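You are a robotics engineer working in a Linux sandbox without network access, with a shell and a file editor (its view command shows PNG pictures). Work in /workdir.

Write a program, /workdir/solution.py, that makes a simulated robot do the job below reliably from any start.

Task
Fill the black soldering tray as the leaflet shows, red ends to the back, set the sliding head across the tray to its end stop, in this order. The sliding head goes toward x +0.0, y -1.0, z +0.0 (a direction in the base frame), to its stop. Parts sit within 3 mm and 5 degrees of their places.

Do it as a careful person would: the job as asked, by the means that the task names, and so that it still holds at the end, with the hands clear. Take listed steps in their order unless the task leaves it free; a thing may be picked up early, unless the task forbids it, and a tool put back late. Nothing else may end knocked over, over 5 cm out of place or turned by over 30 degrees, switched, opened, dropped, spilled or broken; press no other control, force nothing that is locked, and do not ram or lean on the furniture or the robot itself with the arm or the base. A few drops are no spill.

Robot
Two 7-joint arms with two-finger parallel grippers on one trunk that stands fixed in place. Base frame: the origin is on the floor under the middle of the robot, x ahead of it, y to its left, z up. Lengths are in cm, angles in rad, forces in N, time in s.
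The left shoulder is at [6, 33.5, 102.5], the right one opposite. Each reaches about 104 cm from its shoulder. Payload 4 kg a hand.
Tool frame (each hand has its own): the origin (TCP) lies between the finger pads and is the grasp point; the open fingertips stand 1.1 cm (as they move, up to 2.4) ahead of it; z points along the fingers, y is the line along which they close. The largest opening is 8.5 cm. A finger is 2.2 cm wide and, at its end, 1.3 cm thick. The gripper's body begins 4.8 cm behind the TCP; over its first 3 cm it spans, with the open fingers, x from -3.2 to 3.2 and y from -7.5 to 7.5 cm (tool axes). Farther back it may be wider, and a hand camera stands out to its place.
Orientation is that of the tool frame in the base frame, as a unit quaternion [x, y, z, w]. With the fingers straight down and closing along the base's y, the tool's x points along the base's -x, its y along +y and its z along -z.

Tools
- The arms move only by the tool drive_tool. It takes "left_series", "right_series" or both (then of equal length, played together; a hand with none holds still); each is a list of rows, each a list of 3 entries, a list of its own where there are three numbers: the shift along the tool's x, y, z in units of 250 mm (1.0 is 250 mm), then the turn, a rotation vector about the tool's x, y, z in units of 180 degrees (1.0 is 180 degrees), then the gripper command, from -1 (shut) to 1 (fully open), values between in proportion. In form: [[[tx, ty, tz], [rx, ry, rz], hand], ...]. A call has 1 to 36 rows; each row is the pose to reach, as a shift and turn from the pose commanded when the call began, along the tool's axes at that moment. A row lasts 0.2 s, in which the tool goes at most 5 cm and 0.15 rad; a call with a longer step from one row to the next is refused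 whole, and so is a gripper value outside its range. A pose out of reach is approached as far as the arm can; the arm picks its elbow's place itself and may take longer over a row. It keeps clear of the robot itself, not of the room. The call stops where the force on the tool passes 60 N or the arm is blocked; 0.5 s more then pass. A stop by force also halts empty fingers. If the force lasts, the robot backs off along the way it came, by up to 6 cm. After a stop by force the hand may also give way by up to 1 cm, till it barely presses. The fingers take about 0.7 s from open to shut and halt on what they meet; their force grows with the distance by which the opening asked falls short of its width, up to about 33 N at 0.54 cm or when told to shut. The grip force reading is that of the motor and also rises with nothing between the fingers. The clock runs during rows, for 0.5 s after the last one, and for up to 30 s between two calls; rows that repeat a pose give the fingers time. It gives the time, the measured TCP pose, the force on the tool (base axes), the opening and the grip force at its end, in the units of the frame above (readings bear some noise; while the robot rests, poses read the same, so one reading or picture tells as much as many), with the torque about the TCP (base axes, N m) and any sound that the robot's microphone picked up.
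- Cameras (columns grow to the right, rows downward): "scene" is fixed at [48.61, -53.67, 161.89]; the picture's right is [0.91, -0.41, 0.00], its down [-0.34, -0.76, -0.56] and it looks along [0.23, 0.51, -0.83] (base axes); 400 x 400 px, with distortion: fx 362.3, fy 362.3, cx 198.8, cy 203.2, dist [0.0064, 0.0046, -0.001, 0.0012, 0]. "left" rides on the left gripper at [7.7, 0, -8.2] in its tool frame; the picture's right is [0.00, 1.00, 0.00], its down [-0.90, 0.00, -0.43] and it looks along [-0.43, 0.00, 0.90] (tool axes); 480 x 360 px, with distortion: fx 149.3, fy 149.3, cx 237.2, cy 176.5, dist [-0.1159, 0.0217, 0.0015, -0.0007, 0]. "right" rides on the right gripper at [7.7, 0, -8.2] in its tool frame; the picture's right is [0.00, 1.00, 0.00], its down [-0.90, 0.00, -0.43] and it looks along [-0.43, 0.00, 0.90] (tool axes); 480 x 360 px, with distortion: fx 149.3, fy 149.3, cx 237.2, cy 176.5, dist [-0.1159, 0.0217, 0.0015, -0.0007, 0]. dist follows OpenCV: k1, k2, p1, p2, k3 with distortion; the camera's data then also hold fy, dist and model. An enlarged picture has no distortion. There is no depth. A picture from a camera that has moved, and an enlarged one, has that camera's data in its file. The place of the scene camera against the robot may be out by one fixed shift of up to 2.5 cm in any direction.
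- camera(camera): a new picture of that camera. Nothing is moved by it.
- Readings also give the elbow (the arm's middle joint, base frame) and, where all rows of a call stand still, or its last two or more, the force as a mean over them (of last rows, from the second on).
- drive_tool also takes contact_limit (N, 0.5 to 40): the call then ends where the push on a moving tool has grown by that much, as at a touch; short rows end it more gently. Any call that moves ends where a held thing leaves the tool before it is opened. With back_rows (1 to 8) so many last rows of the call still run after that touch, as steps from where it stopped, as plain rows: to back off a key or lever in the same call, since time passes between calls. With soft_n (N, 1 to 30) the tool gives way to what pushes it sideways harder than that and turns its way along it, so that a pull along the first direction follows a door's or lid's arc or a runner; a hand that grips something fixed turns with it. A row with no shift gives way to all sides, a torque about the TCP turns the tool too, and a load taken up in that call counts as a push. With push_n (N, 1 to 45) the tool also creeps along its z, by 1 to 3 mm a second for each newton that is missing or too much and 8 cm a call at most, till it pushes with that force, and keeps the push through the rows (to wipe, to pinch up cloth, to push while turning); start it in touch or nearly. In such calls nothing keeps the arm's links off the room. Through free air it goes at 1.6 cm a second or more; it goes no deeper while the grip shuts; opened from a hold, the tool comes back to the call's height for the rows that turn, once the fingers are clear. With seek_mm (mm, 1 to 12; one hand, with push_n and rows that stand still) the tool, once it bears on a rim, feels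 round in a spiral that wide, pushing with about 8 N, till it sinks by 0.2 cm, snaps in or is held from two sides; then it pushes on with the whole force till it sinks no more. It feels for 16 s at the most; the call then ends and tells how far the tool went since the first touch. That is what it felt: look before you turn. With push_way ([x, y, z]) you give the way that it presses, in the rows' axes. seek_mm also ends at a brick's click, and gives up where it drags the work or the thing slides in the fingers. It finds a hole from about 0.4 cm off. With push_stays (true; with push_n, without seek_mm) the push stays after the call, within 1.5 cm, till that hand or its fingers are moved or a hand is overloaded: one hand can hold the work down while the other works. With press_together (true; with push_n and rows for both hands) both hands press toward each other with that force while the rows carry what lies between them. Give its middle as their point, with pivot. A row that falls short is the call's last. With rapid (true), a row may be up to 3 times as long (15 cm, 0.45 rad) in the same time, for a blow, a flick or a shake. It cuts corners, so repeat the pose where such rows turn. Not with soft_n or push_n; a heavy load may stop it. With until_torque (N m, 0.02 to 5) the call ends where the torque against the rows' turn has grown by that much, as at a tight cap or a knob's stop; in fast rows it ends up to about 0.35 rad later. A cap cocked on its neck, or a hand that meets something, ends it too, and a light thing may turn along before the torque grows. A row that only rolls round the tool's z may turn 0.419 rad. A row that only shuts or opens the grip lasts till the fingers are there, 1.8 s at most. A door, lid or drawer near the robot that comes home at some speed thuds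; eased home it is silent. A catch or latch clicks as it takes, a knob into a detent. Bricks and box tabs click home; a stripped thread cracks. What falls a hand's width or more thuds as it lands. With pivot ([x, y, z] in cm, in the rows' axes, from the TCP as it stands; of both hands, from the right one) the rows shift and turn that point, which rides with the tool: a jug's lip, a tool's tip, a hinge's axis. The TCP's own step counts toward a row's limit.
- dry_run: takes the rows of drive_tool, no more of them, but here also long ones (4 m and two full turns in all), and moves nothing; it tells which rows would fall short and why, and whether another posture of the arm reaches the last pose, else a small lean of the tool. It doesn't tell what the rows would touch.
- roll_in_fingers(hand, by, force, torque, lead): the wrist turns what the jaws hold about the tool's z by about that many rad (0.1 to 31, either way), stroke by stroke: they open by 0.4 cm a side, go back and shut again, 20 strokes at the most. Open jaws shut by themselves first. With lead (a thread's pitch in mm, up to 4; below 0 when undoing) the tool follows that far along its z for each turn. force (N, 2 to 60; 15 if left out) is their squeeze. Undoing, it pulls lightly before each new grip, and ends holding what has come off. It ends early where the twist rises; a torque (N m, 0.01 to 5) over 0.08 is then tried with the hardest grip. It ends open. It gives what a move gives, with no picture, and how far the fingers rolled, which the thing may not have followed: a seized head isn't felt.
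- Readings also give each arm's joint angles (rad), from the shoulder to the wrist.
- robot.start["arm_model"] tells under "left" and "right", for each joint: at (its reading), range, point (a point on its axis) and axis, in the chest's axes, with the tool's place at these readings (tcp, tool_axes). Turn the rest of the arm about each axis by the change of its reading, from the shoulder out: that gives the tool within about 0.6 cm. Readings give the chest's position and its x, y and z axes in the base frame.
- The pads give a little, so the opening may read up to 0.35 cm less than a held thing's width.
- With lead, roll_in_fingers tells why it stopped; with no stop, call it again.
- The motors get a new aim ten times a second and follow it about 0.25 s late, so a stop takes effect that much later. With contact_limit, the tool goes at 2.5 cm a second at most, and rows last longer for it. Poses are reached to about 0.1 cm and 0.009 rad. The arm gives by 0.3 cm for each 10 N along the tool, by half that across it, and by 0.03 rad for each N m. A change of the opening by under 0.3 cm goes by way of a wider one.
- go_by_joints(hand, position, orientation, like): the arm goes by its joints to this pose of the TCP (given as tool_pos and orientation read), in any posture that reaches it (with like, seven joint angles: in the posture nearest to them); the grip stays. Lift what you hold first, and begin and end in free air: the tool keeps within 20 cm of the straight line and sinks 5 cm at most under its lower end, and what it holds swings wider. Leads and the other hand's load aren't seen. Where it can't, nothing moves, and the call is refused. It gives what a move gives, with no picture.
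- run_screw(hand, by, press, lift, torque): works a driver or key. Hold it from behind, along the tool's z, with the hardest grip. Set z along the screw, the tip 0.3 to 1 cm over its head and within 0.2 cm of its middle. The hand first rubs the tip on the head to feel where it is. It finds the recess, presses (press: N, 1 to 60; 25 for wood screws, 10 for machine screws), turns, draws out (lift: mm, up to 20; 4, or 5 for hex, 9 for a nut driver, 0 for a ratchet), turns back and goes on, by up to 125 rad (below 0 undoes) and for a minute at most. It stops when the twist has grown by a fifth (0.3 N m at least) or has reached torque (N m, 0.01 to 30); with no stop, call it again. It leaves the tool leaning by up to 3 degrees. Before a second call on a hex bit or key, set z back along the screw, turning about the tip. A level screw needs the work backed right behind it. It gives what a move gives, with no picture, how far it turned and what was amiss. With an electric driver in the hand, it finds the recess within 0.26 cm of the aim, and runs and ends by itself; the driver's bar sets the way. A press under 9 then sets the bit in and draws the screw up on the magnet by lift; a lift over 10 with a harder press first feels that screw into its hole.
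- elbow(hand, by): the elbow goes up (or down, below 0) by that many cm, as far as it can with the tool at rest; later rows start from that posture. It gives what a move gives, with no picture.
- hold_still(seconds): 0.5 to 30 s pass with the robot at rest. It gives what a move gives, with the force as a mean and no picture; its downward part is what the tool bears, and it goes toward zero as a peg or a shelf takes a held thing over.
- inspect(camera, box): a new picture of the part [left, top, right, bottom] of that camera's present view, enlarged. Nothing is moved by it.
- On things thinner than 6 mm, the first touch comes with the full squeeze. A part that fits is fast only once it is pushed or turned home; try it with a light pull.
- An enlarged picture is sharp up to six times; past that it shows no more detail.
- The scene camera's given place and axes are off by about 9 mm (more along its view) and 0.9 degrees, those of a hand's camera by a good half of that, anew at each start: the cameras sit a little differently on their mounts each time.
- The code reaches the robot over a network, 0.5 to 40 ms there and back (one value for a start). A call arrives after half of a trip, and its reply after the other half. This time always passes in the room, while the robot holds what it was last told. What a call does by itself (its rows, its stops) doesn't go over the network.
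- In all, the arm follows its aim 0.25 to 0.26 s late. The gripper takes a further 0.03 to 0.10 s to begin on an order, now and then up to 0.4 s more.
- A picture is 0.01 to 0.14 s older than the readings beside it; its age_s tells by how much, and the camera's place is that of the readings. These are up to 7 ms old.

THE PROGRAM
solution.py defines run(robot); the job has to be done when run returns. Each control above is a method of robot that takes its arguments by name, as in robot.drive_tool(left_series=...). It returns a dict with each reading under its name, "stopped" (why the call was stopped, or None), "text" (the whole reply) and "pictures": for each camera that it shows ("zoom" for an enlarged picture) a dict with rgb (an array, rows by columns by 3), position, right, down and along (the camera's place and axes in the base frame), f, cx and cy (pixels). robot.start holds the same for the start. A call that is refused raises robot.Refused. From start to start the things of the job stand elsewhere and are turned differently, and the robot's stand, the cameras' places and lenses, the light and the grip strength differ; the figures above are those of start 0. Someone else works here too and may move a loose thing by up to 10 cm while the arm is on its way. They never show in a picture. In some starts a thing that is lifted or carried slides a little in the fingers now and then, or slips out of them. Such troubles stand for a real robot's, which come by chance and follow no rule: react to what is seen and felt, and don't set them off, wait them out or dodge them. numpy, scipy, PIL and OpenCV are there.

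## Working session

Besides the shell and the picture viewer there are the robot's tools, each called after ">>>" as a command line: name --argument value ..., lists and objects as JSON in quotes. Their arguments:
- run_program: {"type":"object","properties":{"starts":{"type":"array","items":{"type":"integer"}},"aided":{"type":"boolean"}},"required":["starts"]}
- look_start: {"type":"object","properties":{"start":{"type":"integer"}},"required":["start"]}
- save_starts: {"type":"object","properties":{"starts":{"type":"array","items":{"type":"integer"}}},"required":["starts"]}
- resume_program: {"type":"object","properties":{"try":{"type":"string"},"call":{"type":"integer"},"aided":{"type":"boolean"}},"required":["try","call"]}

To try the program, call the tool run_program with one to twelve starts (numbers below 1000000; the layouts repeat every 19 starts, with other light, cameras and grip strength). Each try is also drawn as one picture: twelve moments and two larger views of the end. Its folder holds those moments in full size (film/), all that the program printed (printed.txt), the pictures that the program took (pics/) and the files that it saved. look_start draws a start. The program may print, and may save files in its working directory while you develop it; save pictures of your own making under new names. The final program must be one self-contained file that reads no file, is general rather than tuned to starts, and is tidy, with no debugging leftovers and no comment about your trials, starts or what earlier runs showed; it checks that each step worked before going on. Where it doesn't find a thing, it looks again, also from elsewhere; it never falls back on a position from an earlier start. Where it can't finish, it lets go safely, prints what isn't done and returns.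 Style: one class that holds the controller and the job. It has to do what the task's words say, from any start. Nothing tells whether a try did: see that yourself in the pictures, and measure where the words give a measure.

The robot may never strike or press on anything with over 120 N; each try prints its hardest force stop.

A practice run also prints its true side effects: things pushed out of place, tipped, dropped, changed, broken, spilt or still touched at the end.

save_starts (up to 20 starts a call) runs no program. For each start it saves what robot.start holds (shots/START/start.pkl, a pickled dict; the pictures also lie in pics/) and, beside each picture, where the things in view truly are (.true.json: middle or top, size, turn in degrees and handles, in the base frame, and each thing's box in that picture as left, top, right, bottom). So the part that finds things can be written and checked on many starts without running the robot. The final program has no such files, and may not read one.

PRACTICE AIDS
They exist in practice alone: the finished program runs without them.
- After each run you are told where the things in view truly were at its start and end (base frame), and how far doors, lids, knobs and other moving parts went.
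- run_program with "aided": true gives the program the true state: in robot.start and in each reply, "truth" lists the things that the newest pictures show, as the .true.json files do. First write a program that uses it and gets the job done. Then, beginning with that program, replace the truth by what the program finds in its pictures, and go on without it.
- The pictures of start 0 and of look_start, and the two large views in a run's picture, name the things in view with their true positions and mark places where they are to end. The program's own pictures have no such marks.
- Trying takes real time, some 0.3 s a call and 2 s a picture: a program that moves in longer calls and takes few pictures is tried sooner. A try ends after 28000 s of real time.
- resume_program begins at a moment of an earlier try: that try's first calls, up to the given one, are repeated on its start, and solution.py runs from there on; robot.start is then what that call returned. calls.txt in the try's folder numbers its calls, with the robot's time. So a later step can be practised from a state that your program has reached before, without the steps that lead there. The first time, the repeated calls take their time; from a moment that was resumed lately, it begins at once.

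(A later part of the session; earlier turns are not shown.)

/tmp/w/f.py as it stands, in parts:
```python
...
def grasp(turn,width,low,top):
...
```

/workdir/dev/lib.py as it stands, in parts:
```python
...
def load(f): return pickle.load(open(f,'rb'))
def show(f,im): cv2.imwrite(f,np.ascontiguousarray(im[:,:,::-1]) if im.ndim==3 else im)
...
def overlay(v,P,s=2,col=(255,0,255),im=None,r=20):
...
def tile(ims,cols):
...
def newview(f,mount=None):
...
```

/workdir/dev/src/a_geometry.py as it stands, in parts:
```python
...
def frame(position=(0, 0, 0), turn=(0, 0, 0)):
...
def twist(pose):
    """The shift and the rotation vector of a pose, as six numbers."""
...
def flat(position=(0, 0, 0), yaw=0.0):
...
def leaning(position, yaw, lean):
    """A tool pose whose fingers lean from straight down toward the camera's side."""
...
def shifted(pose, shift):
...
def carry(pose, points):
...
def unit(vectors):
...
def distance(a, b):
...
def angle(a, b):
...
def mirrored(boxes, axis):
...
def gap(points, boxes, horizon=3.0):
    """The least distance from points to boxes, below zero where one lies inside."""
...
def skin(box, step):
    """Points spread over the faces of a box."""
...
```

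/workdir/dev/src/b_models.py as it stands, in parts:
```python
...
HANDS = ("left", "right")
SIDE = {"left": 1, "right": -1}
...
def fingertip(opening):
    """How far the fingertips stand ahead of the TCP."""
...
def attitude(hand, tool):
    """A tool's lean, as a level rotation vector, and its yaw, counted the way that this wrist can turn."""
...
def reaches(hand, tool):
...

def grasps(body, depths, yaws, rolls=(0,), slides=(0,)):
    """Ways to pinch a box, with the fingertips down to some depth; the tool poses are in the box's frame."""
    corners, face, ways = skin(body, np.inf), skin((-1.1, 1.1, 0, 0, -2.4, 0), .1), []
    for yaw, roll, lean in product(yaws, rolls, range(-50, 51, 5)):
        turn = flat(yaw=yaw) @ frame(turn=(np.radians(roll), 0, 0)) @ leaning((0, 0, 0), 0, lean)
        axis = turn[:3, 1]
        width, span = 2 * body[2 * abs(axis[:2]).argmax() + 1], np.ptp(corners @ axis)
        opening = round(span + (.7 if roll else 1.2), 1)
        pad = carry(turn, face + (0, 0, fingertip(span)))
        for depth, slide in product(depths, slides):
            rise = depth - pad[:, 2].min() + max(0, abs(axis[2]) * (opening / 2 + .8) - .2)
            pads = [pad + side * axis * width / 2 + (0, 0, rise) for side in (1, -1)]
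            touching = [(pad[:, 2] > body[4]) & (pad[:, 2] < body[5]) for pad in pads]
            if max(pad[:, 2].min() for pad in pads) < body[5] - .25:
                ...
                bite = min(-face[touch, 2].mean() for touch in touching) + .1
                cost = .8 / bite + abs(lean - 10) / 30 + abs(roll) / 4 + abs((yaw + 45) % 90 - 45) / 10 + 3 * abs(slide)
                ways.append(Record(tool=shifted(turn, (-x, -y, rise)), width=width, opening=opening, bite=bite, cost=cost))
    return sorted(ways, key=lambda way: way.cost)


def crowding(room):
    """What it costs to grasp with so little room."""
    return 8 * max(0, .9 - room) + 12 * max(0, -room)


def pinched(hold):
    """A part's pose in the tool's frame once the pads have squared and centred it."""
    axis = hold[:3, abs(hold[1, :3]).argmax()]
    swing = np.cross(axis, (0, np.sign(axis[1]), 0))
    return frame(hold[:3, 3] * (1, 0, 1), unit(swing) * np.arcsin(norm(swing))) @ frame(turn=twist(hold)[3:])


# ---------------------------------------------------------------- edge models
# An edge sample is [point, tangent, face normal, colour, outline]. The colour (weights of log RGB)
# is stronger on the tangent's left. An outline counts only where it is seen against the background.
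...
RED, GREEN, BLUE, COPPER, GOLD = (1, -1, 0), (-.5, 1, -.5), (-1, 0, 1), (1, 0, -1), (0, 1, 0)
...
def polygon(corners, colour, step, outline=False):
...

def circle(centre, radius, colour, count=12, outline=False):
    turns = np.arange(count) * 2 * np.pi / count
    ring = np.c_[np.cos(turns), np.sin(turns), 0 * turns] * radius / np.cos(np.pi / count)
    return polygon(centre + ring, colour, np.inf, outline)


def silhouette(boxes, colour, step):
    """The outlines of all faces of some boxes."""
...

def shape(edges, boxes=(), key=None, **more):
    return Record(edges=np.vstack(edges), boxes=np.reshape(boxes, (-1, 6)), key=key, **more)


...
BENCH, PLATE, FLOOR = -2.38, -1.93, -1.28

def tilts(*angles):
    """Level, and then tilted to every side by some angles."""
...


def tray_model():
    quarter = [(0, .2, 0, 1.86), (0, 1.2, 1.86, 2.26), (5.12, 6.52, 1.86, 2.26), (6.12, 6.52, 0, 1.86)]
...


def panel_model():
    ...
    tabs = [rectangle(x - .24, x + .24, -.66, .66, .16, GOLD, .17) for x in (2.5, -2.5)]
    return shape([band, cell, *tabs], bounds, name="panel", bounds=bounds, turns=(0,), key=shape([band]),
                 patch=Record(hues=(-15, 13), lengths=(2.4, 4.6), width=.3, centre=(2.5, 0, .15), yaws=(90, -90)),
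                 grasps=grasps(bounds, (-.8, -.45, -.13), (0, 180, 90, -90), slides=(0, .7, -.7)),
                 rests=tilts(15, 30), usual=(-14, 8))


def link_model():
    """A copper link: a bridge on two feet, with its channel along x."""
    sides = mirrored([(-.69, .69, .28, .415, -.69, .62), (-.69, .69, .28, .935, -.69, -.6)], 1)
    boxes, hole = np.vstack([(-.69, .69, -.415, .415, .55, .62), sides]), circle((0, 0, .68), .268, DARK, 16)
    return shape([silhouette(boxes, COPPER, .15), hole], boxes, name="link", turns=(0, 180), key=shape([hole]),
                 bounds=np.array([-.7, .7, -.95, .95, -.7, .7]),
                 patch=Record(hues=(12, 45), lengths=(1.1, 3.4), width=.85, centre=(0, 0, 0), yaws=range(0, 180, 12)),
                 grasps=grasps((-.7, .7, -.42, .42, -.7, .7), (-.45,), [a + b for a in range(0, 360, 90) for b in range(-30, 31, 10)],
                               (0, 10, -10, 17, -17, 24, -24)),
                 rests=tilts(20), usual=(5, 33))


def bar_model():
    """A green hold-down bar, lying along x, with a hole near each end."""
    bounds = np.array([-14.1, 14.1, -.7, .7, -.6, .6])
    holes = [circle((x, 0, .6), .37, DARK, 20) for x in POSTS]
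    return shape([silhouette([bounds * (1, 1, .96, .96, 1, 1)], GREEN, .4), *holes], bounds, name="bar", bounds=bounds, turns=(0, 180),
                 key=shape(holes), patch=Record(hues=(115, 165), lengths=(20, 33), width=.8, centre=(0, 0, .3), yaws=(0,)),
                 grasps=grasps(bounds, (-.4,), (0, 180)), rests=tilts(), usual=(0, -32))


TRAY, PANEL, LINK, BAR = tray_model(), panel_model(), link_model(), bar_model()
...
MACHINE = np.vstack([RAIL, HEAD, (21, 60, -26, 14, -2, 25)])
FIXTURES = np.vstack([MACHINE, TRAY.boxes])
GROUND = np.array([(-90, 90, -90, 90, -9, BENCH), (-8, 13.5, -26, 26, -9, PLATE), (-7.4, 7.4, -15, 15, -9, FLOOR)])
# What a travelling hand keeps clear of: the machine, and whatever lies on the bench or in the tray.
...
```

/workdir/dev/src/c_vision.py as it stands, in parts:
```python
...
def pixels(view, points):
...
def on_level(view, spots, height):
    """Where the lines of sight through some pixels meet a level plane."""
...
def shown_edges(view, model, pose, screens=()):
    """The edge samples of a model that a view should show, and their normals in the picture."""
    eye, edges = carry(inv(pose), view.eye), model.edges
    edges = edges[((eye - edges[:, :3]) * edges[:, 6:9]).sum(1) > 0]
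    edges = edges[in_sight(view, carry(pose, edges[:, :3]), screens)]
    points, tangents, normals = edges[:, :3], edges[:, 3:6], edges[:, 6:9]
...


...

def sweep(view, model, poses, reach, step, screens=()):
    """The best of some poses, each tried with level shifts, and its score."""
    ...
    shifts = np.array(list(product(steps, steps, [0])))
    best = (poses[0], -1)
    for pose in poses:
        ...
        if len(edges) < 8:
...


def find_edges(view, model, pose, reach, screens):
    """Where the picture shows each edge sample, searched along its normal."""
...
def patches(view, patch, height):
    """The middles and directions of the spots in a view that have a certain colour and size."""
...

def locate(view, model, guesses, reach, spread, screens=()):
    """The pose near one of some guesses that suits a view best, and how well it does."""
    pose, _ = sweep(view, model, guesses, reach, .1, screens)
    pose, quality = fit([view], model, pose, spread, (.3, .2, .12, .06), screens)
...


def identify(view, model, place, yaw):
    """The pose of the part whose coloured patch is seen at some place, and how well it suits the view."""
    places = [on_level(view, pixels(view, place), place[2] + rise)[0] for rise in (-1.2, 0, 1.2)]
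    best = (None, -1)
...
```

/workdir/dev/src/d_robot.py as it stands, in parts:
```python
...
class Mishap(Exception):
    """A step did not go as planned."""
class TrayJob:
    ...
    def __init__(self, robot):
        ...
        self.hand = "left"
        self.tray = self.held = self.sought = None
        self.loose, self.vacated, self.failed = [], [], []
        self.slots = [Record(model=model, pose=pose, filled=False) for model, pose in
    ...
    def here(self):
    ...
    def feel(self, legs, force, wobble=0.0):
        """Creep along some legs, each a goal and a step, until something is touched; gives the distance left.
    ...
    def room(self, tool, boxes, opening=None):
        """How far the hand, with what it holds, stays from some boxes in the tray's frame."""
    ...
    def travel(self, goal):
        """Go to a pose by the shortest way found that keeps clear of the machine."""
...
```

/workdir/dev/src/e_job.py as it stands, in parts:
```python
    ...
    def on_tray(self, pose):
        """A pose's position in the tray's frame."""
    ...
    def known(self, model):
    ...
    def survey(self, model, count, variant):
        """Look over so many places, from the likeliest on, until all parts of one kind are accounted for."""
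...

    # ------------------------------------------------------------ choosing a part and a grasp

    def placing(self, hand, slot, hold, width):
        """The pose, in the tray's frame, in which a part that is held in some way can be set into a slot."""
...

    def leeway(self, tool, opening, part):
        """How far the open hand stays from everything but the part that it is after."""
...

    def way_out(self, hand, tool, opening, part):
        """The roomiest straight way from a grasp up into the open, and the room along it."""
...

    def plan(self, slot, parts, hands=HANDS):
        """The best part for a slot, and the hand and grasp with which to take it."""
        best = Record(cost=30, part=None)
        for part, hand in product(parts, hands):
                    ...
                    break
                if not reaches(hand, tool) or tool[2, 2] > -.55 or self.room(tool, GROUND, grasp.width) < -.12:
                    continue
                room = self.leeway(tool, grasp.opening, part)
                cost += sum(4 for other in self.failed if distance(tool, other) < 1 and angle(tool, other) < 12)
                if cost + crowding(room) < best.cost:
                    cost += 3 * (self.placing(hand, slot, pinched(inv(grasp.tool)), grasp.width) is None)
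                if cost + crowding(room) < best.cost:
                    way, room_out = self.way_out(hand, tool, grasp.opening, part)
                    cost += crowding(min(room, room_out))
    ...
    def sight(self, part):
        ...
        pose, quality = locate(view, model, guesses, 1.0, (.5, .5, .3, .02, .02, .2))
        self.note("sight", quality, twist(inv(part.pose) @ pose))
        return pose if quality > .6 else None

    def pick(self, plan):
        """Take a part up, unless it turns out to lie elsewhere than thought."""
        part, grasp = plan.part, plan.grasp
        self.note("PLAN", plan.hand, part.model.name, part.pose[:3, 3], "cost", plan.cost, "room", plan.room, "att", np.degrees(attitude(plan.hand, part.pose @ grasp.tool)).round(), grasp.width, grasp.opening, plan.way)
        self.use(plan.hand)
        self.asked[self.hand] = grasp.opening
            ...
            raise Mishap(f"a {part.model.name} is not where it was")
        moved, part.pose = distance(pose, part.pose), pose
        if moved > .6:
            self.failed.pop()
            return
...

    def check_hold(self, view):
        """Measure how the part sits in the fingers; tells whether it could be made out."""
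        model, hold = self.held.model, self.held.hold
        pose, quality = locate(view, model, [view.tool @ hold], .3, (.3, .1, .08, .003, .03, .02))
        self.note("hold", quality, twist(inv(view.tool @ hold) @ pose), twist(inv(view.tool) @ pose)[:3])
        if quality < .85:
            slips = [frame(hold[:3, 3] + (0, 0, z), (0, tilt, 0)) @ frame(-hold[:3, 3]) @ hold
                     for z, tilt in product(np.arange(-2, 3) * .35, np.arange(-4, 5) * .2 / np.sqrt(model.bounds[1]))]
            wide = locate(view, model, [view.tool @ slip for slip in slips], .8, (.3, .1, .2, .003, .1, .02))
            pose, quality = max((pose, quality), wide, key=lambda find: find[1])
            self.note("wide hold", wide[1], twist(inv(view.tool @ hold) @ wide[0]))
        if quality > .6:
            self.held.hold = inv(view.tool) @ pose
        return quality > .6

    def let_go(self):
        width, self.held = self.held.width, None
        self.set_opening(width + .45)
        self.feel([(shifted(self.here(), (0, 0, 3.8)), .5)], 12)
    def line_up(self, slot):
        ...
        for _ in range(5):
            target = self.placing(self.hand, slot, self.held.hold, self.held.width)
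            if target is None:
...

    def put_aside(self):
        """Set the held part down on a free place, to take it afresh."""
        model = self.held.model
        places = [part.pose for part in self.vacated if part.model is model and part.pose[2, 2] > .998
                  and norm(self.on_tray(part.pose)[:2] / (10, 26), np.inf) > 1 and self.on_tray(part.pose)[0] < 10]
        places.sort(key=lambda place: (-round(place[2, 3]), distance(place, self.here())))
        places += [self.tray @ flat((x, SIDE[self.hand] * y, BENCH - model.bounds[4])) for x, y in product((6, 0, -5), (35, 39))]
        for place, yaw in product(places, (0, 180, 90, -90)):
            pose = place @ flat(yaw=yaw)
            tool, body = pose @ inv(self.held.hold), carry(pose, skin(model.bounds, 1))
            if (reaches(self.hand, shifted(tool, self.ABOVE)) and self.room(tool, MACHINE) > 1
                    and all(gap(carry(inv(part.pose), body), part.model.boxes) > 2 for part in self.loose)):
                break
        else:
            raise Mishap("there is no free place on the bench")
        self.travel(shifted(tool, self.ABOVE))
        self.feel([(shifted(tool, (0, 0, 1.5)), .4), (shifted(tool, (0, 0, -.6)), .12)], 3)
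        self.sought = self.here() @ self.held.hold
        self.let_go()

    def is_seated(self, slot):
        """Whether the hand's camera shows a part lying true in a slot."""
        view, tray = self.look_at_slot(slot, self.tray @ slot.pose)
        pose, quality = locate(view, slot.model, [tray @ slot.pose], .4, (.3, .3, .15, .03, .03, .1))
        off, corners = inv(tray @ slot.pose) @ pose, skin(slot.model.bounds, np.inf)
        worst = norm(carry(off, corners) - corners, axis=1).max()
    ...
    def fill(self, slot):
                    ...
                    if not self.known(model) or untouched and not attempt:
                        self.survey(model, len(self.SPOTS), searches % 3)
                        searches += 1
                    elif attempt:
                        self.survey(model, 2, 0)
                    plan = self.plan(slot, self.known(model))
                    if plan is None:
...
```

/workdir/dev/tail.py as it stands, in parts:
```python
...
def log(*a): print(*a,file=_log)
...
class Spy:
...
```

View /tmp/w/b.png

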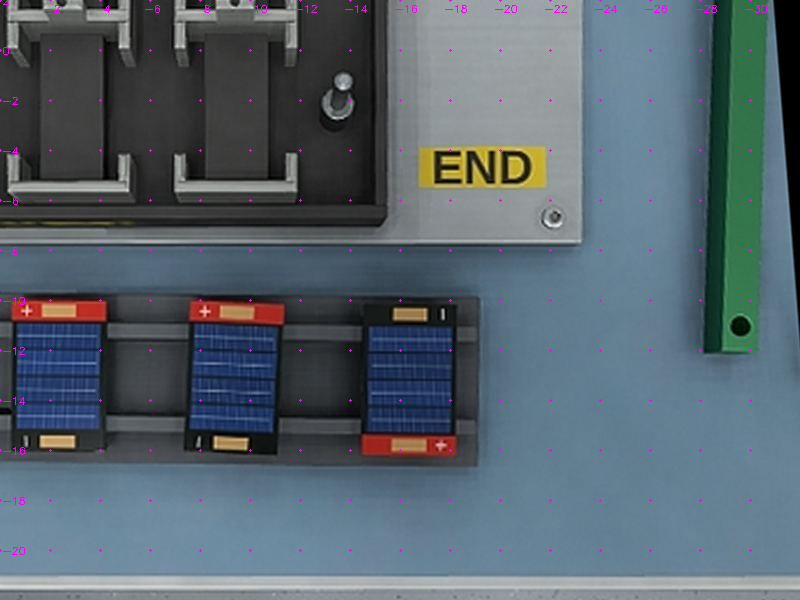

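```bash
cd /workdir/dev; rm -rf /tmp/w/src_old; cp -r src /tmp/w/src_old; cat > /tmp/w/ed.py <<'EOF'
import sys
def sub(f,a,b,n=1):
    p='/workdir/dev/src/'+f; s=open(p).read()
    assert s.count(a)>=1,(f,a)
    assert n!=1 or s.count(a)==1,(f,a,s.count(a))
    open(p,'w').write(s.replace(a,b))
def between(f,a,b,new):
    p='/workdir/dev/src/'+f; s=open(p).read()
    i=s.index(a); j=s.index(b,i) if b else len(s)
    open(p,'w').write(s[:i]+new+s[j:])
EOF
cat > /tmp/w/e1.py <<'EOF'
exec(open('/tmp/w/ed.py').read())
B,C,D,E='b_models.py','c_vision.py','d_robot.py','e_job.py'
sub(B,'def grasps(body, depths, yaws, rolls=(0,), slides=(0,)):','def grasps(body, depths, yaws, rolls=(0,), slides=(0,), best_lean=10):')
sub(B,'abs(lean - 10) / 30','abs(lean - best_lean) / 20')
sub(B,'''                ways.append(Record(tool=shifted(turn, (-x, -y, rise)), width=width, opening=opening, bite=bite, cost=cost))
    return sorted(ways, key=lambda way: way.cost)
''','''                ways.append(Record(tool=shifted(turn, (-x, -y, rise)), width=width, opening=opening, bite=bite,
                                   up=np.array([0, 0, 1]), cost=cost))
    return ways


def turning_grasps(yaw, width, limit):
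    """Ways to pinch a small tumbled part by its middle, from all round one of its axes."""
    tools = [leaning((0, 0, 0), yaw + flip, swing) @ frame((0, 0, .3 - fingertip(width)))
             for flip, swing in product((0, 180), range(-limit, limit + 1, 6))]
    return [Record(tool=tool, width=width, opening=width + 1.2, bite=1, up=-tool[:3, 2], cost=5) for tool in tools]


def set_down(pose, hold):
    """The pose nearest to a level one in which the hand, which can lean only so far, sets a held part down."""
    tool = pose @ inv(hold)
    excess = max(0, np.arccos(np.clip(-tool[2, 2], -1, 1)) - np.radians(55 if tool[2, 0] > 0 else 30))
    return frame(pose[:3, 3], unit(np.cross(tool[:3, 2], (0, 0, -1))) * excess) @ frame(turn=twist(pose)[3:])
''')
sub(B,'''def shape(edges, boxes=(), key=None, **more):
    return Record(edges=np.vstack(edges), boxes=np.reshape(boxes, (-1, 6)), key=key, **more)''',
'''def shape(edges, boxes=(), key=None, grasps=(), **more):
    return Record(edges=np.vstack(edges), boxes=np.reshape(boxes, (-1, 6)), key=key,
                  grasps=sorted(grasps, key=lambda grasp: grasp.cost), **more)''')
between(B,'def tilts(','def tray_model','''def tilts(*angles, count=8):
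    """For each of some angles, the turns that tilt a thing by so much to every side."""
    ways = [(np.cos(a), np.sin(a), 0) for a in np.arange(count) * 2 * np.pi / count]
    return [[frame(turn=np.radians(tilt) * np.array(way)) for way in ways[:count if tilt % 180 else 1]] for tilt in angles]


''')
sub(B,'rests=tilts(15, 30)','rests=tilts(0, 15, 30)')
sub(B,'rests=tilts(), usual','rests=tilts(0), usual')
between(B,'def link_model','def bar_model','''def link_model():
    """A copper link: a bridge on two feet, with its channel along x."""
    sides = mirrored([(-.69, .69, .28, .415, -.69, .62), (-.69, .69, .28, .935, -.69, -.6)], 1)
    boxes, hole = np.vstack([(-.69, .69, -.415, .415, .55, .62), sides]), circle((0, 0, .68), .268, np.negative(COPPER), 16)
    yaws = [a + b for a in range(0, 360, 90) for b in range(-30, 31, 10)]
    upright = grasps((-.7, .7, -.42, .42, -.7, .7), (-.45,), yaws, (0, 10, -10, 17, -17, 24, -24), best_lean=30)
    return shape([silhouette(boxes, COPPER, .15), hole], boxes, name="link", turns=(0, 180),
                 bounds=np.array([-.7, .7, -.95, .95, -.7, .7]),
                 patch=Record(hues=(12, 45), lengths=(1.1, 3.4), width=.85, centre=(0, 0, 0), yaws=range(0, 180, 12)),
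                 grasps=upright + turning_grasps(0, .84, 48) + turning_grasps(90, 1.4, 177),
                 rests=tilts(0, 180, 112, 90, 22, 45, 68, 135, 158, count=12), usual=(5, 33))


''')
sub(B,'(-8, 13.5, -26, 26, -9, PLATE), (-7.4, 7.4, -15, 15, -9, FLOOR)])','''(-7.8, 13.5, -23.2, 28.3, -9, PLATE), (-7.4, 7.4, -15, 15, -9, FLOOR)])
# The piece of the rack, with its two ribs, under a panel that lies on it.
RACK = np.array([(-3.4, 3.4, -3.4, 3.4, -2, -1.1), *mirrored([(1.6, 2.1, -3.4, 3.4, -2, -.15)], 0)])''')

between(C,'def sweep(','    best = (poses[0], -1)','''def sweep(view, model, poses, reach, step, screens=(), ways=((1, 0, 0), (0, 1, 0))):
    """The best of some poses, each tried with shifts along some ways, and its score."""
    steps = np.arange(-round(reach / step), round(reach / step) + 1) * step
    shifts = np.array(list(product(steps, repeat=len(ways)))) @ np.array(ways)
''')
sub(C,'''def locate(view, model, guesses, reach, spread, screens=()):
    """The pose near one of some guesses that suits a view best, and how well it does."""
    pose, _ = sweep(view, model, guesses, reach, .1, screens)''','''def locate(view, model, guesses, reach, spread, screens=(), **options):
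    """The pose near one of some guesses that suits a view best, and how well it does."""
    pose, _ = sweep(view, model, guesses, reach, .1, screens, **options)''')
between(C,'    places = [on_level(view, pixels(view, place)',None,'''    rises = (-1.2, 0, 1.2) if model.bounds[1] > 1 else (0,)
    places = [on_level(view, pixels(view, place), place[2] + rise)[0] for rise in rises]
    best = (None, -1)
    for rests in model.rests:
        guesses = [flat(place, yaw + turn) @ rest @ frame(np.negative(model.patch.centre))
                   for place, turn, rest in product(places, model.patch.yaws, rests)]
        best = max(best, locate(view, model, guesses, .4, (.8, .8, .8, .1, .1, .2)), key=lambda find: find[1])
        if best[1] > .87:
            break
    return best

''')

sub(D,'self.tray = self.held = self.sought = None','self.tray = self.held = self.sought = None\n        self.ground = GROUND')

between(E,'    def placing(','    def leeway','''    def wrist_turn(self, hand, start, goal):
        return np.degrees(abs(attitude(hand, goal) - attitude(hand, start))[2])

    def placing(self, hand, start, slot, hold, width):
        """The nearest pose, in the tray's frame, in which a part that is held in some way can be set into a slot."""
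        targets = [slot.pose @ flat(yaw=turn) for turn in slot.model.turns]
        for target in sorted(targets, key=lambda target: self.wrist_turn(hand, start, self.tray @ target @ inv(hold))):
            tool = self.tray @ target @ inv(hold)
            if (tool[2, 2] < -.55 and tool[2, 0] > -.4 and reaches(hand, shifted(tool, self.ABOVE))
                    and self.room(tool, MACHINE, width) > 1 and self.room(tool, TRAY.boxes, width) > .08
                    and self.room(tool, GROUND, width) > -.15):
                return target
        return None

    def carrying(self, hand, tool, slot, grasp):
        """What it costs to bring a part from a grasp into a slot, with a fresh grasp on the way if need be."""
        hold = pinched(inv(grasp.tool))
        target = self.placing(hand, tool, slot, hold, grasp.width)
        if target is None:
            return 4 + angle(frame(), set_down(frame(), hold)) / 15
        return self.wrist_turn(hand, tool, self.tray @ target @ inv(hold)) / 150

''')
between(E,'    def way_out(','    def plan','''    def way_out(self, hand, tool, grasp, part):
        """The roomiest straight way from a grasp up into the open, and the room along it."""
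        back, aside = -tool[:3, 2], np.array([0, SIDE[hand], 0])
        ways = [4.2 * unit(way) for way in (part.pose[:3, :3] @ grasp.up, back, back + (.4, 0, 0), back + .4 * aside)]
        rooms = [min(.9, *(self.leeway(shifted(tool, way * share), grasp.opening, part) for share in (.15, .3, .5, .75, 1)))
                 if way[2] > 2 and reaches(hand, shifted(tool, way)) else -9 for way in ways]
        return ways[np.argmax(rooms)], max(rooms)

''')
sub(E,'self.room(tool, GROUND, grasp.width) < -.12','self.room(tool, self.ground, grasp.width) < -.12')
sub(E,'''                cost += sum(4 for other in self.failed if distance(tool, other) < 1 and angle(tool, other) < 12)
''','''                cost += sum(4 for other in self.failed if distance(tool, other) < 1 and angle(tool, other) < 12)
                cost += 3 * max(0, -tool[2, 0] - .2)
''')
sub(E,'cost += 3 * (self.placing(hand, slot, pinched(inv(grasp.tool)), grasp.width) is None)','cost += self.carrying(hand, tool, slot, grasp)')
sub(E,'self.way_out(hand, tool, grasp.opening, part)','self.way_out(hand, tool, grasp, part)')
sub(E,'best = Record(cost=30, part=None)','best = Record(cost=40, part=None)')
sub(E,'''        self.note("sight", quality, twist(inv(part.pose) @ pose))
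        return pose if quality > .6 else None
''','''        self.note("sight", quality, twist(inv(part.pose) @ pose))
        if quality < .8:
            for place, yaw in patches(view, model.patch, part.pose[2, 3]):
                if norm(place - carry(part.pose, model.patch.centre)) < 1.2:
                    pose, quality = max((pose, quality), identify(view, model, place, yaw), key=lambda find: find[1])
                    self.note("resight", quality, twist(inv(part.pose) @ pose))
        return pose if quality > .6 else None
''')
sub(E,'''        moved, part.pose = distance(pose, part.pose), pose
        if moved > .6:
''','''        moved, part.pose = distance(pose, part.pose) > .7 or angle(pose, part.pose) > 12, pose
        if moved:
''')
between(E,'    def check_hold(','    def let_go','''    def check_hold(self, view):
        """Measure how the part sits in the fingers; tells whether it could be made out."""
        model, hold = self.held.model, self.held.hold
        across, ways = abs(hold[1, :3]) > .7, [unit(np.cross(view.tool[:3, 1], (0, 0, 1)))]
        spread = np.r_[np.where(across, .1, (.3, .3, .2)), np.where(across, .03, .01)]
        pose, quality = locate(view, model, [view.tool @ hold], .3, spread, ways=ways)
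        self.note("hold", quality, twist(inv(view.tool @ hold) @ pose), twist(inv(view.tool) @ pose)[:3])
        if quality < .85:
            slips = [shifted(view.tool @ hold @ frame(turn=tilt * hold[1, :3]), (0, 0, -drop))
                     for drop, tilt in product(np.arange(-1, 5) * .3, np.arange(-4, 5) * .1 / np.sqrt(model.bounds[1]))]
            wide = locate(view, model, slips, .6, spread * (1, 1, 2, 2, 2, 1), ways=ways)
            pose, quality = max((pose, quality), wide, key=lambda find: find[1])
            self.note("wide hold", wide[1], twist(inv(view.tool @ hold) @ wide[0]))
        if quality > .6:
            self.held.hold = inv(view.tool) @ pose
        return quality > .6

''')
sub(E,'self.placing(self.hand, slot, self.held.hold, self.held.width)','self.placing(self.hand, self.here(), slot, self.held.hold, self.held.width)')
between(E,'    def put_aside(','    def is_seated','''    def put_aside(self):
        """Set the held part down on a free place, as nearly upright as the hand can, to take it afresh."""
        model, hand, hold = self.held.model, self.hand, self.held.hold
        places = [part.pose for part in self.vacated if part.model is model and part.pose[2, 2] > .998
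                  and norm(self.on_tray(part.pose)[:2] / (9, 30), np.inf) > 1 and self.on_tray(part.pose)[0] < 10]
        places += [self.tray @ flat((x, SIDE[hand] * y, BENCH - model.bounds[4]), yaw)
                   for x, y, yaw in product((6, 0, -5), (33, 37), (0, 90))]
        poses = [set_down(place @ flat(yaw=yaw), hold) for place, yaw in product(places, (0, 180))]
        poses.sort(key=lambda pose: distance(pose, self.here()) + self.wrist_turn(hand, self.here(), pose @ inv(hold)) / 8)
        for pose in poses:
            corners = carry(pose, skin(model.bounds, 1))
            tool = shifted(pose @ inv(hold), (0, 0, pose[2, 3] + model.bounds[4] - corners[:, 2].min()))
            if (reaches(hand, shifted(tool, self.ABOVE)) and self.leeway(tool, round(self.held.width + .5, 1), None) > 1
                    and self.room(tool, self.ground, self.held.width) > -.15 and gap(carry(inv(self.tray), corners), MACHINE) > 1
                    and all(gap(carry(inv(part.pose), corners), part.model.boxes) > 2 for part in self.loose)):
                break
        else:
            raise Mishap("there is no free place on the bench")
        self.note("ASIDE", pose[:3, 3], "tilt", np.degrees(np.arccos(pose[2, 2])), "att", np.degrees(attitude(hand, tool)).round())
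        self.travel(shifted(tool, self.ABOVE))
        self.feel([(shifted(tool, (0, 0, 1.5)), .4), (shifted(tool, (0, 0, -.8)), .12)], 3)
        self.sought = self.here() @ hold
        self.let_go()

''')
sub(E,'''                        self.survey(model, len(self.SPOTS), searches % 3)
                        searches += 1
''','''                        self.survey(model, len(self.SPOTS), searches % 3)
                        searches += 1
                        if self.ground is GROUND:
                            self.map_rack()
''')
sub(E,'''    # ------------------------------------------------------------ choosing a part and a grasp
''','''    def map_rack(self):
        """Note where the rack stands, from the panels that lie on it."""
        places = [self.on_tray(part.pose) for part in self.known(PANEL)]
        self.ground = np.vstack([GROUND, *(RACK + np.repeat((x, y, -.85), 2) for x, y, z in places if x < -10 and z > -1.4)])

    # ------------------------------------------------------------ choosing a part and a grasp
''')
EOF
python3 /tmp/w/e1.py
cat >> tail.py <<'EOF'
    def fill(s,slot):
        if slot.filled: return
        s.save(); log('# FILL',s.slots.index(slot) if 0 else [x is slot for x in s.slots].index(True),slot.model.name,'call',s.robot.n,'t',s.robot.t)
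        return super().fill(slot)
    def save(s):
        d={k:getattr(s,k) for k in('mount','tool','averaged','asked','hand','tray','ground','failed')}
        d['filled']=[x.filled for x in s.slots]
        for k in('loose','vacated'): d[k]=[(p.model.name,p.pose) for p in getattr(s,k)]
        d['lens']={h:{k:(v if k!='rgb' else v[:,:,:1]*0) for k,v in s.lens[h].items()} for h in HANDS}
        _pickle.dump(d,open(f'state{s.robot.n}.pkl','wb'))
    @classmethod
    def resume(cls,robot,f):
        d=_pickle.load(open(f,'rb')); n=int(f.split('state')[-1][:-4])
        spy=Spy(robot); spy.n=n; spy.start=dict(robot.start,pictures=d['lens']); s=cls(spy)
        M=dict(panel=PANEL,link=LINK,bar=BAR)
        for k in('mount','tool','averaged','asked','hand','tray','ground','failed'): setattr(s,k,d[k])
        for k in('loose','vacated'): setattr(s,k,[Record(model=M[a],pose=b) for a,b in d[k]])
        for x,y in zip(s.slots,d['filled']): x.filled=y
        return s
EOF
cat > /tmp/w/a.py <<'EOF'
exec(open('/workdir/dev/lib.py').read())
class J(TrayJob):
    def __init__(s): pass
    def note(s,*a): print('   #',*a)
import re
for r in (1,6):
  for f in sorted(glob.glob(f'/workdir/runs/020_start{r}/v*.pkl')):
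    d=load(f)
    if d['hold'] and d['who']=='look_at_slot' and (d['hold'][0]=='link' or f.endswith('037.pkl')):
        v=newview(f); v.screens.append((d['tray'],MACHINE))
        j=J(); j.held=Record(model=dict(link=LINK,panel=PANEL)[d['hold'][0]],hold=d['hold'][1])
        t=min([t for t in d['truth'] if d['hold'][0] in t['name']],key=lambda t:norm(np.array(t['centre'])-d['point']))
        print(r,f[-7:-4],t['centre'],t['tilt']); j.check_hold(v)
EOF
time python3 /tmp/w/a.py
```

```text
1 037 [67.4, -11.4, 79.3] 5
   # hold 0.8545454545454545 [ 0.032 -0.019 -0.223 -0.001 -0.052  0.001] [0.014 0.019 1.933]
1 056 [70.2, 7.3, 80.2] 0
   # hold 0.7721518987341772 [ 0.059  0.006  0.001  0.002  0.006 -0.001] [-0.152  0.006  2.14 ]
   # wide hold 0.7230769230769231 [ 0.659  0.005 -0.818 -0.003 -0.344  0.002]
1 060 [70.5, 7.3, 79.6] 3
   # hold 0.5063291139240507 [ 0.096 -0.004 -0.484  0.001 -0.032 -0.   ] [-0.099  0.004  2.689]
   # wide hold 0.5581395348837209 [-0.099 -0.008 -0.981 -0.012 -0.083 -0.001]
1 061 [70.5, 7.5, 79.8] 3
   # hold 0.7605633802816901 [-0.084 -0.034 -0.229 -0.004  0.009 -0.003] [0.012 0.029 2.565]
   # wide hold 0.6666666666666666 [-0.924 -0.025 -1.59  -0.     0.323 -0.   ]
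1 065 [70.3, 7.2, 80.4] 2
   # hold 0.8072289156626506 [-0.037  0.015  0.007  0.004  0.017 -0.003] [-0.04   0.015  2.113]
   # wide hold 0.6708860759493671 [ 0.703  0.017 -1.026 -0.001 -0.386 -0.002]
1 069 [70.4, 7.1, 80.5] 0
   # hold 0.85 [-0.002  0.013 -0.025  0.005  0.002 -0.003] [-0.139  0.013  2.21 ]
1 073 [70.5, 7.5, 80.7] 1
   # hold 0.8169014084507042 [ 0.067  0.031 -0.041  0.006  0.007 -0.006] [-0.208  0.031  2.185]
   # wide hold 0.6935483870967742 [ 0.721  0.04  -0.945  0.011 -0.355 -0.001]
1 077 [70.3, 7.1, 80.3] 1
   # hold 0.7721518987341772 [-0.099  0.001  0.024 -0.     0.012 -0.   ] [0.016 0.001 2.133]
   # wide hold 0.6268656716417911 [ 0.519  0.002 -0.827 -0.009 -0.359  0.001]
1 084 [70.4, 7.2, 79.4] 6
   # hold 0.48484848484848486 [-0.265  0.005 -0.49  -0.006  0.001  0.   ] [0.031 0.005 2.7  ]
   # wide hold 0.6756756756756757 [ 0.401  0.014 -1.506 -0.001 -0.351  0.002]
1 094 [70.4, 7.4, 80.3] 0
   # hold 0.8734177215189873 [ 0.036  0.006 -0.049  0.003  0.012 -0.001] [-0.147  0.006  2.219]
1 098 [70.4, 7.2, 80.0] 0
   # hold 0.578125 [-0.04  -0.017 -0.272 -0.006 -0.011 -0.001] [-0.194  0.017  2.44 ]
   # wide hold 0.6229508196721312 [-0.686  0.001 -1.178  0.006  0.349 -0.001]
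1 105 [70.5, 7.3, 80.2] 1
   # hold 0.775 [-0.114 -0.031 -0.286 -0.016  0.001 -0.014] [-0.248  0.031  2.426]
   # wide hold 0.7976190476190477 [-0.086 -0.026 -0.276 -0.033 -0.048 -0.005]
6 053 [70.8, 7.1, 80.1] 0
   # hold 0.8947368421052632 [-0.047 -0.022  0.028 -0.002 -0.002 -0.001] [-0.146  0.022  2.131]
6 056 [70.3, 1.1, 80.4] 1
   # hold 0.7631578947368421 [ 0.037 -0.029  0.091 -0.005 -0.01  -0.003] [-0.027  0.029  2.087]
   # wide hold 0.7941176470588235 [-0.923 -0.014 -1.118  0.     0.466 -0.002]
6 061 [70.5, 1.0, 80.0] 1
   # hold 0.8235294117647058 [-0.05  -0.017 -0.1   -0.002 -0.013 -0.002] [-0.168  0.017  2.259]
   # wide hold 0.7931034482758621 [-0.081 -0.015 -0.174 -0.002 -0.035 -0.001]
6 065 [70.6, 1.1, 80.2] 1
   # hold 0.4925373134328358 [-0.17   0.002 -0.297  0.012 -0.013 -0.001] [-0.345 -0.002  2.437]
   # wide hold 0.7619047619047619 [-0.419  0.017 -0.89   0.032 -0.082 -0.001]
6 069 [70.6, 1.2, 80.2] 1
   # hold 0.6883116883116883 [-0.067 -0.017 -0.121  0.001 -0.007 -0.   ] [-0.161  0.017  2.294]
   # wide hold 0.7272727272727273 [-0.022 -0.018 -0.075  0.001 -0.049 -0.   ]
6 073 [70.3, 1.1, 79.9] 1
   # hold 0.8809523809523809 [-0.025 -0.023 -0.12  -0.007 -0.006 -0.006] [-0.184  0.023  2.285]
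6 078 [70.3, 1.4, 80.2] 0
   # hold 0.8536585365853658 [-0.105 -0.018 -0.054 -0.003 -0.007 -0.002] [-0.208  0.018  2.188]
6 082 [70.3, 1.1, 80.1] 0
   # hold 0.8133333333333334 [-0.044 -0.018  0.053 -0.001 -0.006 -0.001] [-0.169  0.018  2.132]
   # wide hold 0.6666666666666666 [-0.987 -0.024 -1.131  0.001  0.463  0.   ]
6 086 [70.3, 0.9, 80.2] 1
   # hold 0.8571428571428571 [-0.012 -0.016 -0.146 -0.002 -0.014 -0.001] [-0.127  0.016  2.31 ]
6 090 [70.4, 1.3, 80.2] 1
   # hold 0.7631578947368421 [ 0.044 -0.027 -0.002 -0.005 -0.006 -0.004] [-0.068  0.027  2.175]
   # wide hold 0.8529411764705882 [-0.913 -0.016 -1.216  0.     0.472 -0.001]
6 095 [70.6, 1.2, 79.9] 0
   # hold 0.7294117647058823 [-0.175  0.004 -0.161  0.011 -0.001  0.006] [-0.3   -0.004  2.295]
   # wide hold 0.8333333333333334 [-0.133  0.012 -0.124  0.031 -0.037  0.005]
6 100 [70.3, 1.0, 80.1] 1
   # hold 0.8928571428571429 [ 0.063 -0.024 -0.074 -0.007 -0.01  -0.006] [-0.054  0.024  2.219]
6 104 [70.5, 1.3, 80.3] 0
   # hold 0.7701149425287356 [-0.056 -0.016  0.007 -0.005 -0.011 -0.001] [-0.169  0.016  2.144]
   # wide hold 0.6944444444444444 [-0.935 -0.021 -1.065  0.     0.467  0.   ]
6 108 [70.5, 1.3, 80.1] 0
   # hold 0.5466666666666666 [-0.105  0.002 -0.183  0.008 -0.009  0.002] [-0.251 -0.002  2.314]
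   # wide hold 0.7887323943661971 [-0.176  0.019 -0.361  0.039 -0.041  0.004]
6 112 [70.3, 1.1, 79.9] 0
   # hold 0.7567567567567568 [-0.019 -0.023 -0.063 -0.003 -0.009 -0.002] [-0.164  0.023  2.205]
   # wide hold 0.7058823529411765 [-0.95  -0.015 -1.243  0.001  0.467 -0.   ]
real	0m12.767s
user	0m12.337s
sys	0m0.301s
```

```bash
cd /workdir; cat > /tmp/w/a.py <<'EOF'
exec(open('/workdir/dev/lib.py').read())
def status(v,model,P,s,screens=()):
    im=cv2.resize(v.rgb,None,fx=s,fy=s,interpolation=cv2.INTER_CUBIC)
    e,n=shown_edges(v,model,P,screens); overlay(v,carry(P,e[:,:3]),s,(255,0,255),im)
    f=find_edges(v,model,P,.06,screens)
    miss=((pixels(v,carry(P,f.points))-f.spots)*f.normals).sum(1)/f.slack
    for (u,w),m in zip((f.spots+.5)*s-.5,miss): cv2.circle(im,(int(u*16),int(w*16)),20,(0,255,0) if abs(m)<1 else (0,255,255),-1,16,4)
    return im
ims=[]
for r,k in ((1,56),(1,60),(1,98),(6,65),(6,108),(6,56)):
    v=newview(f'/workdir/runs/020_start{r}/v{k:03d}.pkl')
    name,hold=v.d['hold']
    across, ways = abs(hold[1, :3]) > .7, [unit(np.cross(v.tool[:3, 1], (0, 0, 1)))]
    spread = np.r_[np.where(across, .1, (.3, .3, .2)), np.where(across, .03, .01)]
    P, quality = locate(v, LINK, [v.tool @ hold], .3, spread, ways=ways)
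    c=pixels(v,P[:3,3]).astype(int)
    s=4
    im=status(v,LINK,P,s)
    r=55*s
    cx,cy=c*s
    ims+= [im[max(0,cy-r):cy+r,cx-r:cx+r]]
show('/tmp/w/a.png',tile(ims,3))
EOF
python3 /tmp/w/a.py; sed -n '/^def status/,/return im/p' /tmp/w/a.py >> dev/lib.py
```

```text
(no output)
```

View /tmp/w/a.png

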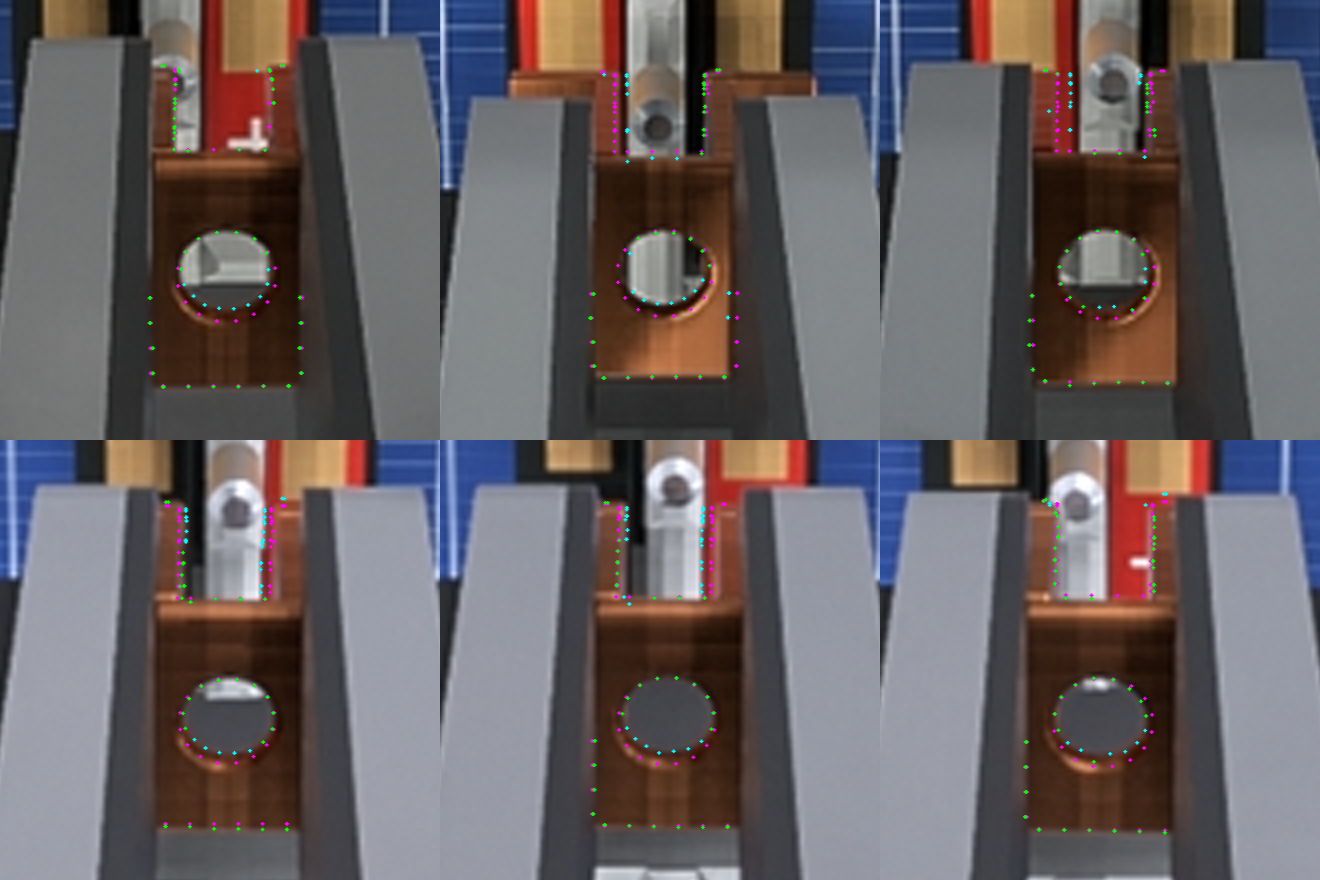

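```bash
cd /workdir/dev; cat > /tmp/w/e1.py <<'EOF'
exec(open('/tmp/w/ed.py').read())
B,C,D,E='b_models.py','c_vision.py','d_robot.py','e_job.py'
sub(B,'''def circle(centre, radius, colour, count=12, outline=False):
    turns = np.arange(count) * 2 * np.pi / count
    ring = np.c_[np.cos(turns), np.sin(turns), 0 * turns] * radius / np.cos(np.pi / count)
    return polygon(centre + ring, colour, np.inf, outline)
''','''def circle(centre, radius, colour, count=12):
    turns = np.arange(count) * 2 * np.pi / count
    ring = np.c_[np.cos(turns), np.sin(turns), 0 * turns] * radius / np.cos(np.pi / count)
    return polygon(centre + ring, colour, np.inf)


def bore(low, high, radius, colour):
    """The outlines of a hole along z through a plate."""
    samples = []
    for z, side in ((high, 1), (low, -1)):
        for sample in circle((0, 0, z), radius, colour, 20):
            point, tangent, normal = sample[:3], -side * sample[3:6], side * sample[6:9]
            samples += [np.r_[point, tangent, normal, colour, 1], np.r_[point, -tangent, np.cross(tangent, normal), colour, 1]]
    return np.array(samples)
''')
sub(B,'''    boxes, hole = np.vstack([(-.69, .69, -.415, .415, .55, .62), sides]), circle((0, 0, .68), .268, np.negative(COPPER), 16)
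''','''    edges = [silhouette([(-.69, .69, -.415, .415, .55, .62), *sides], COPPER, .15), bore(.55, .68, .268, COPPER)]
    boxes = np.vstack([mirrored([(.29, .69, -.415, .415, .55, .62)], 0), sides])
''')
sub(B,'return shape([silhouette(boxes, COPPER, .15), hole], boxes, name="link", turns=(0, 180),','return shape(edges, boxes, name="link", turns=(0, 180), swing=.02,')
sub(B,'bounds=bounds, turns=(0,), key','bounds=bounds, turns=(0,), swing=.08, key')
sub(B,'bounds=bounds, turns=(0, 180),\n','bounds=bounds, turns=(0, 180), swing=.04,\n')
sub(C,'''    edges = edges[((eye - edges[:, :3]) * edges[:, 6:9]).sum(1) > 0]
''','''    rays = unit(eye - edges[:, :3])
    facing, beyond = (rays * edges[:, 6:9]).sum(1), (rays * np.cross(edges[:, 3:6], edges[:, 6:9])).sum(1)
    spaced = np.arange(len(edges)) * .618 % 1 < 1.2 * np.hypot(facing, beyond)
    edges = edges[(facing > 0) & (edges[:, 12] * beyond <= 0) & spaced]
''')
sub(E,'np.arange(-4, 5) * .1 / np.sqrt(model.bounds[1]))]','np.arange(-4, 5) * model.swing)]')
EOF
python3 /tmp/w/e1.py; python3 /tmp/w/a.py
cat > /tmp/w/b.py <<'EOF'
exec(open('/workdir/dev/lib.py').read())
class J(TrayJob):
    def __init__(s): pass
    def note(s,*a): print('   #',a[0],round(a[1],2),*a[2:],end='')
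import re
for r in (1,6):
  for f in sorted(glob.glob(f'/workdir/runs/020_start{r}/v*.pkl')):
    d=load(f)
    if d['hold'] and d['who']=='look_at_slot' and (d['hold'][0]=='link' or f.endswith('037.pkl')):
        v=newview(f); v.screens.append((d['tray'],MACHINE))
        j=J(); j.held=Record(model=dict(link=LINK,panel=PANEL)[d['hold'][0]],hold=d['hold'][1])
        t=min([t for t in d['truth'] if d['hold'][0] in t['name']],key=lambda t:norm(np.array(t['centre'])-d['point']))
        print('\n',r,f[-7:-4],t['tilt'],end=''); j.check_hold(v)
EOF
python3 /tmp/w/b.py
```

```text
 1 037 5   # hold 0.85 [ 0.032 -0.018 -0.223 -0.001 -0.052  0.001] [0.014 0.018 1.933]
 1 056 0   # hold 0.88 [ 0.068  0.011 -0.021  0.005  0.007  0.   ] [-0.165  0.011  2.159]
 1 060 3   # hold 0.61 [ 0.141  0.001 -0.391  0.001 -0.031  0.002] [-0.039 -0.001  2.605]   # wide hold 0.64 [-0.033 -0.009 -0.772 -0.005 -0.049  0.001]
 1 061 3   # hold 0.75 [-0.137 -0.029 -0.322 -0.005 -0.024 -0.004] [-0.056  0.024  2.648]   # wide hold 0.88 [-0.255 -0.03  -0.601 -0.016 -0.063 -0.002]
 1 065 2   # hold 0.85 [-0.029  0.014 -0.007  0.005  0.019 -0.001] [-0.05   0.014  2.124]   # wide hold 0.85 [-0.009  0.015 -0.06   0.009  0.033  0.001]
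 1 069 0   # hold 0.87 [-0.017  0.011  0.     0.005  0.004 -0.001] [-0.12   0.011  2.187]
 1 073 1   # hold 0.88 [ 0.049  0.027 -0.008  0.01   0.011 -0.002] [-0.185  0.027  2.155]
 1 077 1   # hold 0.79 [-0.094  0.008  0.015  0.003  0.015 -0.   ] [0.01  0.008 2.141]   # wide hold 0.81 [-0.111  0.008  0.05   0.008  0.018  0.001]
 1 084 6   # hold 0.4 [-0.311 -0.02  -0.395  0.003  0.02  -0.001] [ 0.093 -0.02   2.614]   # wide hold 0.5 [ 0.089  0.002 -1.157  0.005 -0.083  0.002]
 1 094 0   # hold 0.88 [ 0.039  0.01  -0.051  0.005  0.013  0.001] [-0.151  0.01   2.22 ]
 1 098 0   # hold 0.64 [ 0.012 -0.003 -0.152  0.001 -0.01   0.001] [-0.122  0.003  2.331]   # wide hold 0.64 [-0.09  -0.008 -0.353 -0.002  0.003  0.001]
 1 105 1   # hold 0.67 [-0.055 -0.01  -0.176 -0.007 -0.009 -0.006] [-0.171  0.01   2.328]   # wide hold 0.81 [-0.161 -0.026 -0.38  -0.028  0.001 -0.006]
 6 053 0   # hold 0.88 [-0.052 -0.02   0.017 -0.002 -0.001 -0.001] [-0.152  0.02   2.142]
 6 056 1   # hold 0.79 [ 0.015 -0.025  0.059 -0.005 -0.01  -0.002] [-0.054  0.025  2.114]   # wide hold 0.79 [ 0.026 -0.026  0.078 -0.009 -0.01  -0.001]
 6 061 1   # hold 0.85 [-0.051 -0.017 -0.102 -0.004 -0.017  0.001] [-0.169  0.017  2.261]   # wide hold 0.85 [-0.063 -0.017 -0.123 -0.006 -0.015  0.001]
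 6 065 1   # hold 0.74 [-0.038 -0.019 -0.039 -0.001 -0.015 -0.001] [-0.17   0.019  2.205]   # wide hold 0.76 [-0.117 -0.016 -0.17  -0.003 -0.004 -0.002]
 6 069 1   # hold 0.76 [-0.05  -0.018 -0.093 -0.    -0.011  0.   ] [-0.139  0.018  2.27 ]   # wide hold 0.78 [ 0.002 -0.019 -0.024 -0.    -0.038  0.001]
 6 073 1   # hold 0.9 [-0.034 -0.021 -0.137 -0.007 -0.008 -0.003] [-0.195  0.021  2.301]
 6 078 0   # hold 0.86 [-0.106 -0.018 -0.057 -0.003 -0.008 -0.001] [-0.209  0.018  2.192]
 6 082 0   # hold 0.82 [-0.051 -0.017  0.038  0.    -0.006 -0.001] [-0.179  0.017  2.145]   # wide hold 0.82 [-0.044 -0.018  0.053 -0.    -0.003 -0.   ]
 6 086 1   # hold 0.86 [-0.01  -0.015 -0.144 -0.002 -0.016 -0.   ] [-0.125  0.015  2.308]
 6 090 1   # hold 0.82 [ 0.038 -0.024 -0.015 -0.005 -0.009 -0.003] [-0.076  0.024  2.186]   # wide hold 0.8 [ 0.03  -0.024 -0.036 -0.009 -0.02  -0.002]
 6 095 0   # hold 0.68 [-0.162 -0.011 -0.14   0.002 -0.003  0.001] [-0.283  0.011  2.277]   # wide hold 0.8 [-0.152  0.002 -0.132  0.021 -0.011  0.002]
 6 100 1   # hold 0.88 [ 0.057 -0.02  -0.086 -0.005 -0.012 -0.004] [-0.061  0.02   2.23 ]
 6 104 0   # hold 0.78 [-0.055 -0.023  0.004 -0.004 -0.012 -0.003] [-0.169  0.023  2.147]   # wide hold 0.75 [-0.185 -0.019 -0.203 -0.006  0.011 -0.002]
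 6 108 0   # hold 0.72 [-0.072 -0.012 -0.126  0.002 -0.011  0.   ] [-0.208  0.012  2.263]   # wide hold 0.7 [-0.161 -0.001 -0.297  0.015 -0.021  0.001]
 6 112 0   # hold 0.77 [-0.035 -0.021 -0.091 -0.003 -0.011 -0.001] [-0.185  0.021  2.231]   # wide hold 0.77 [-0.07  -0.02  -0.162 -0.007 -0.023 -0.001]
```

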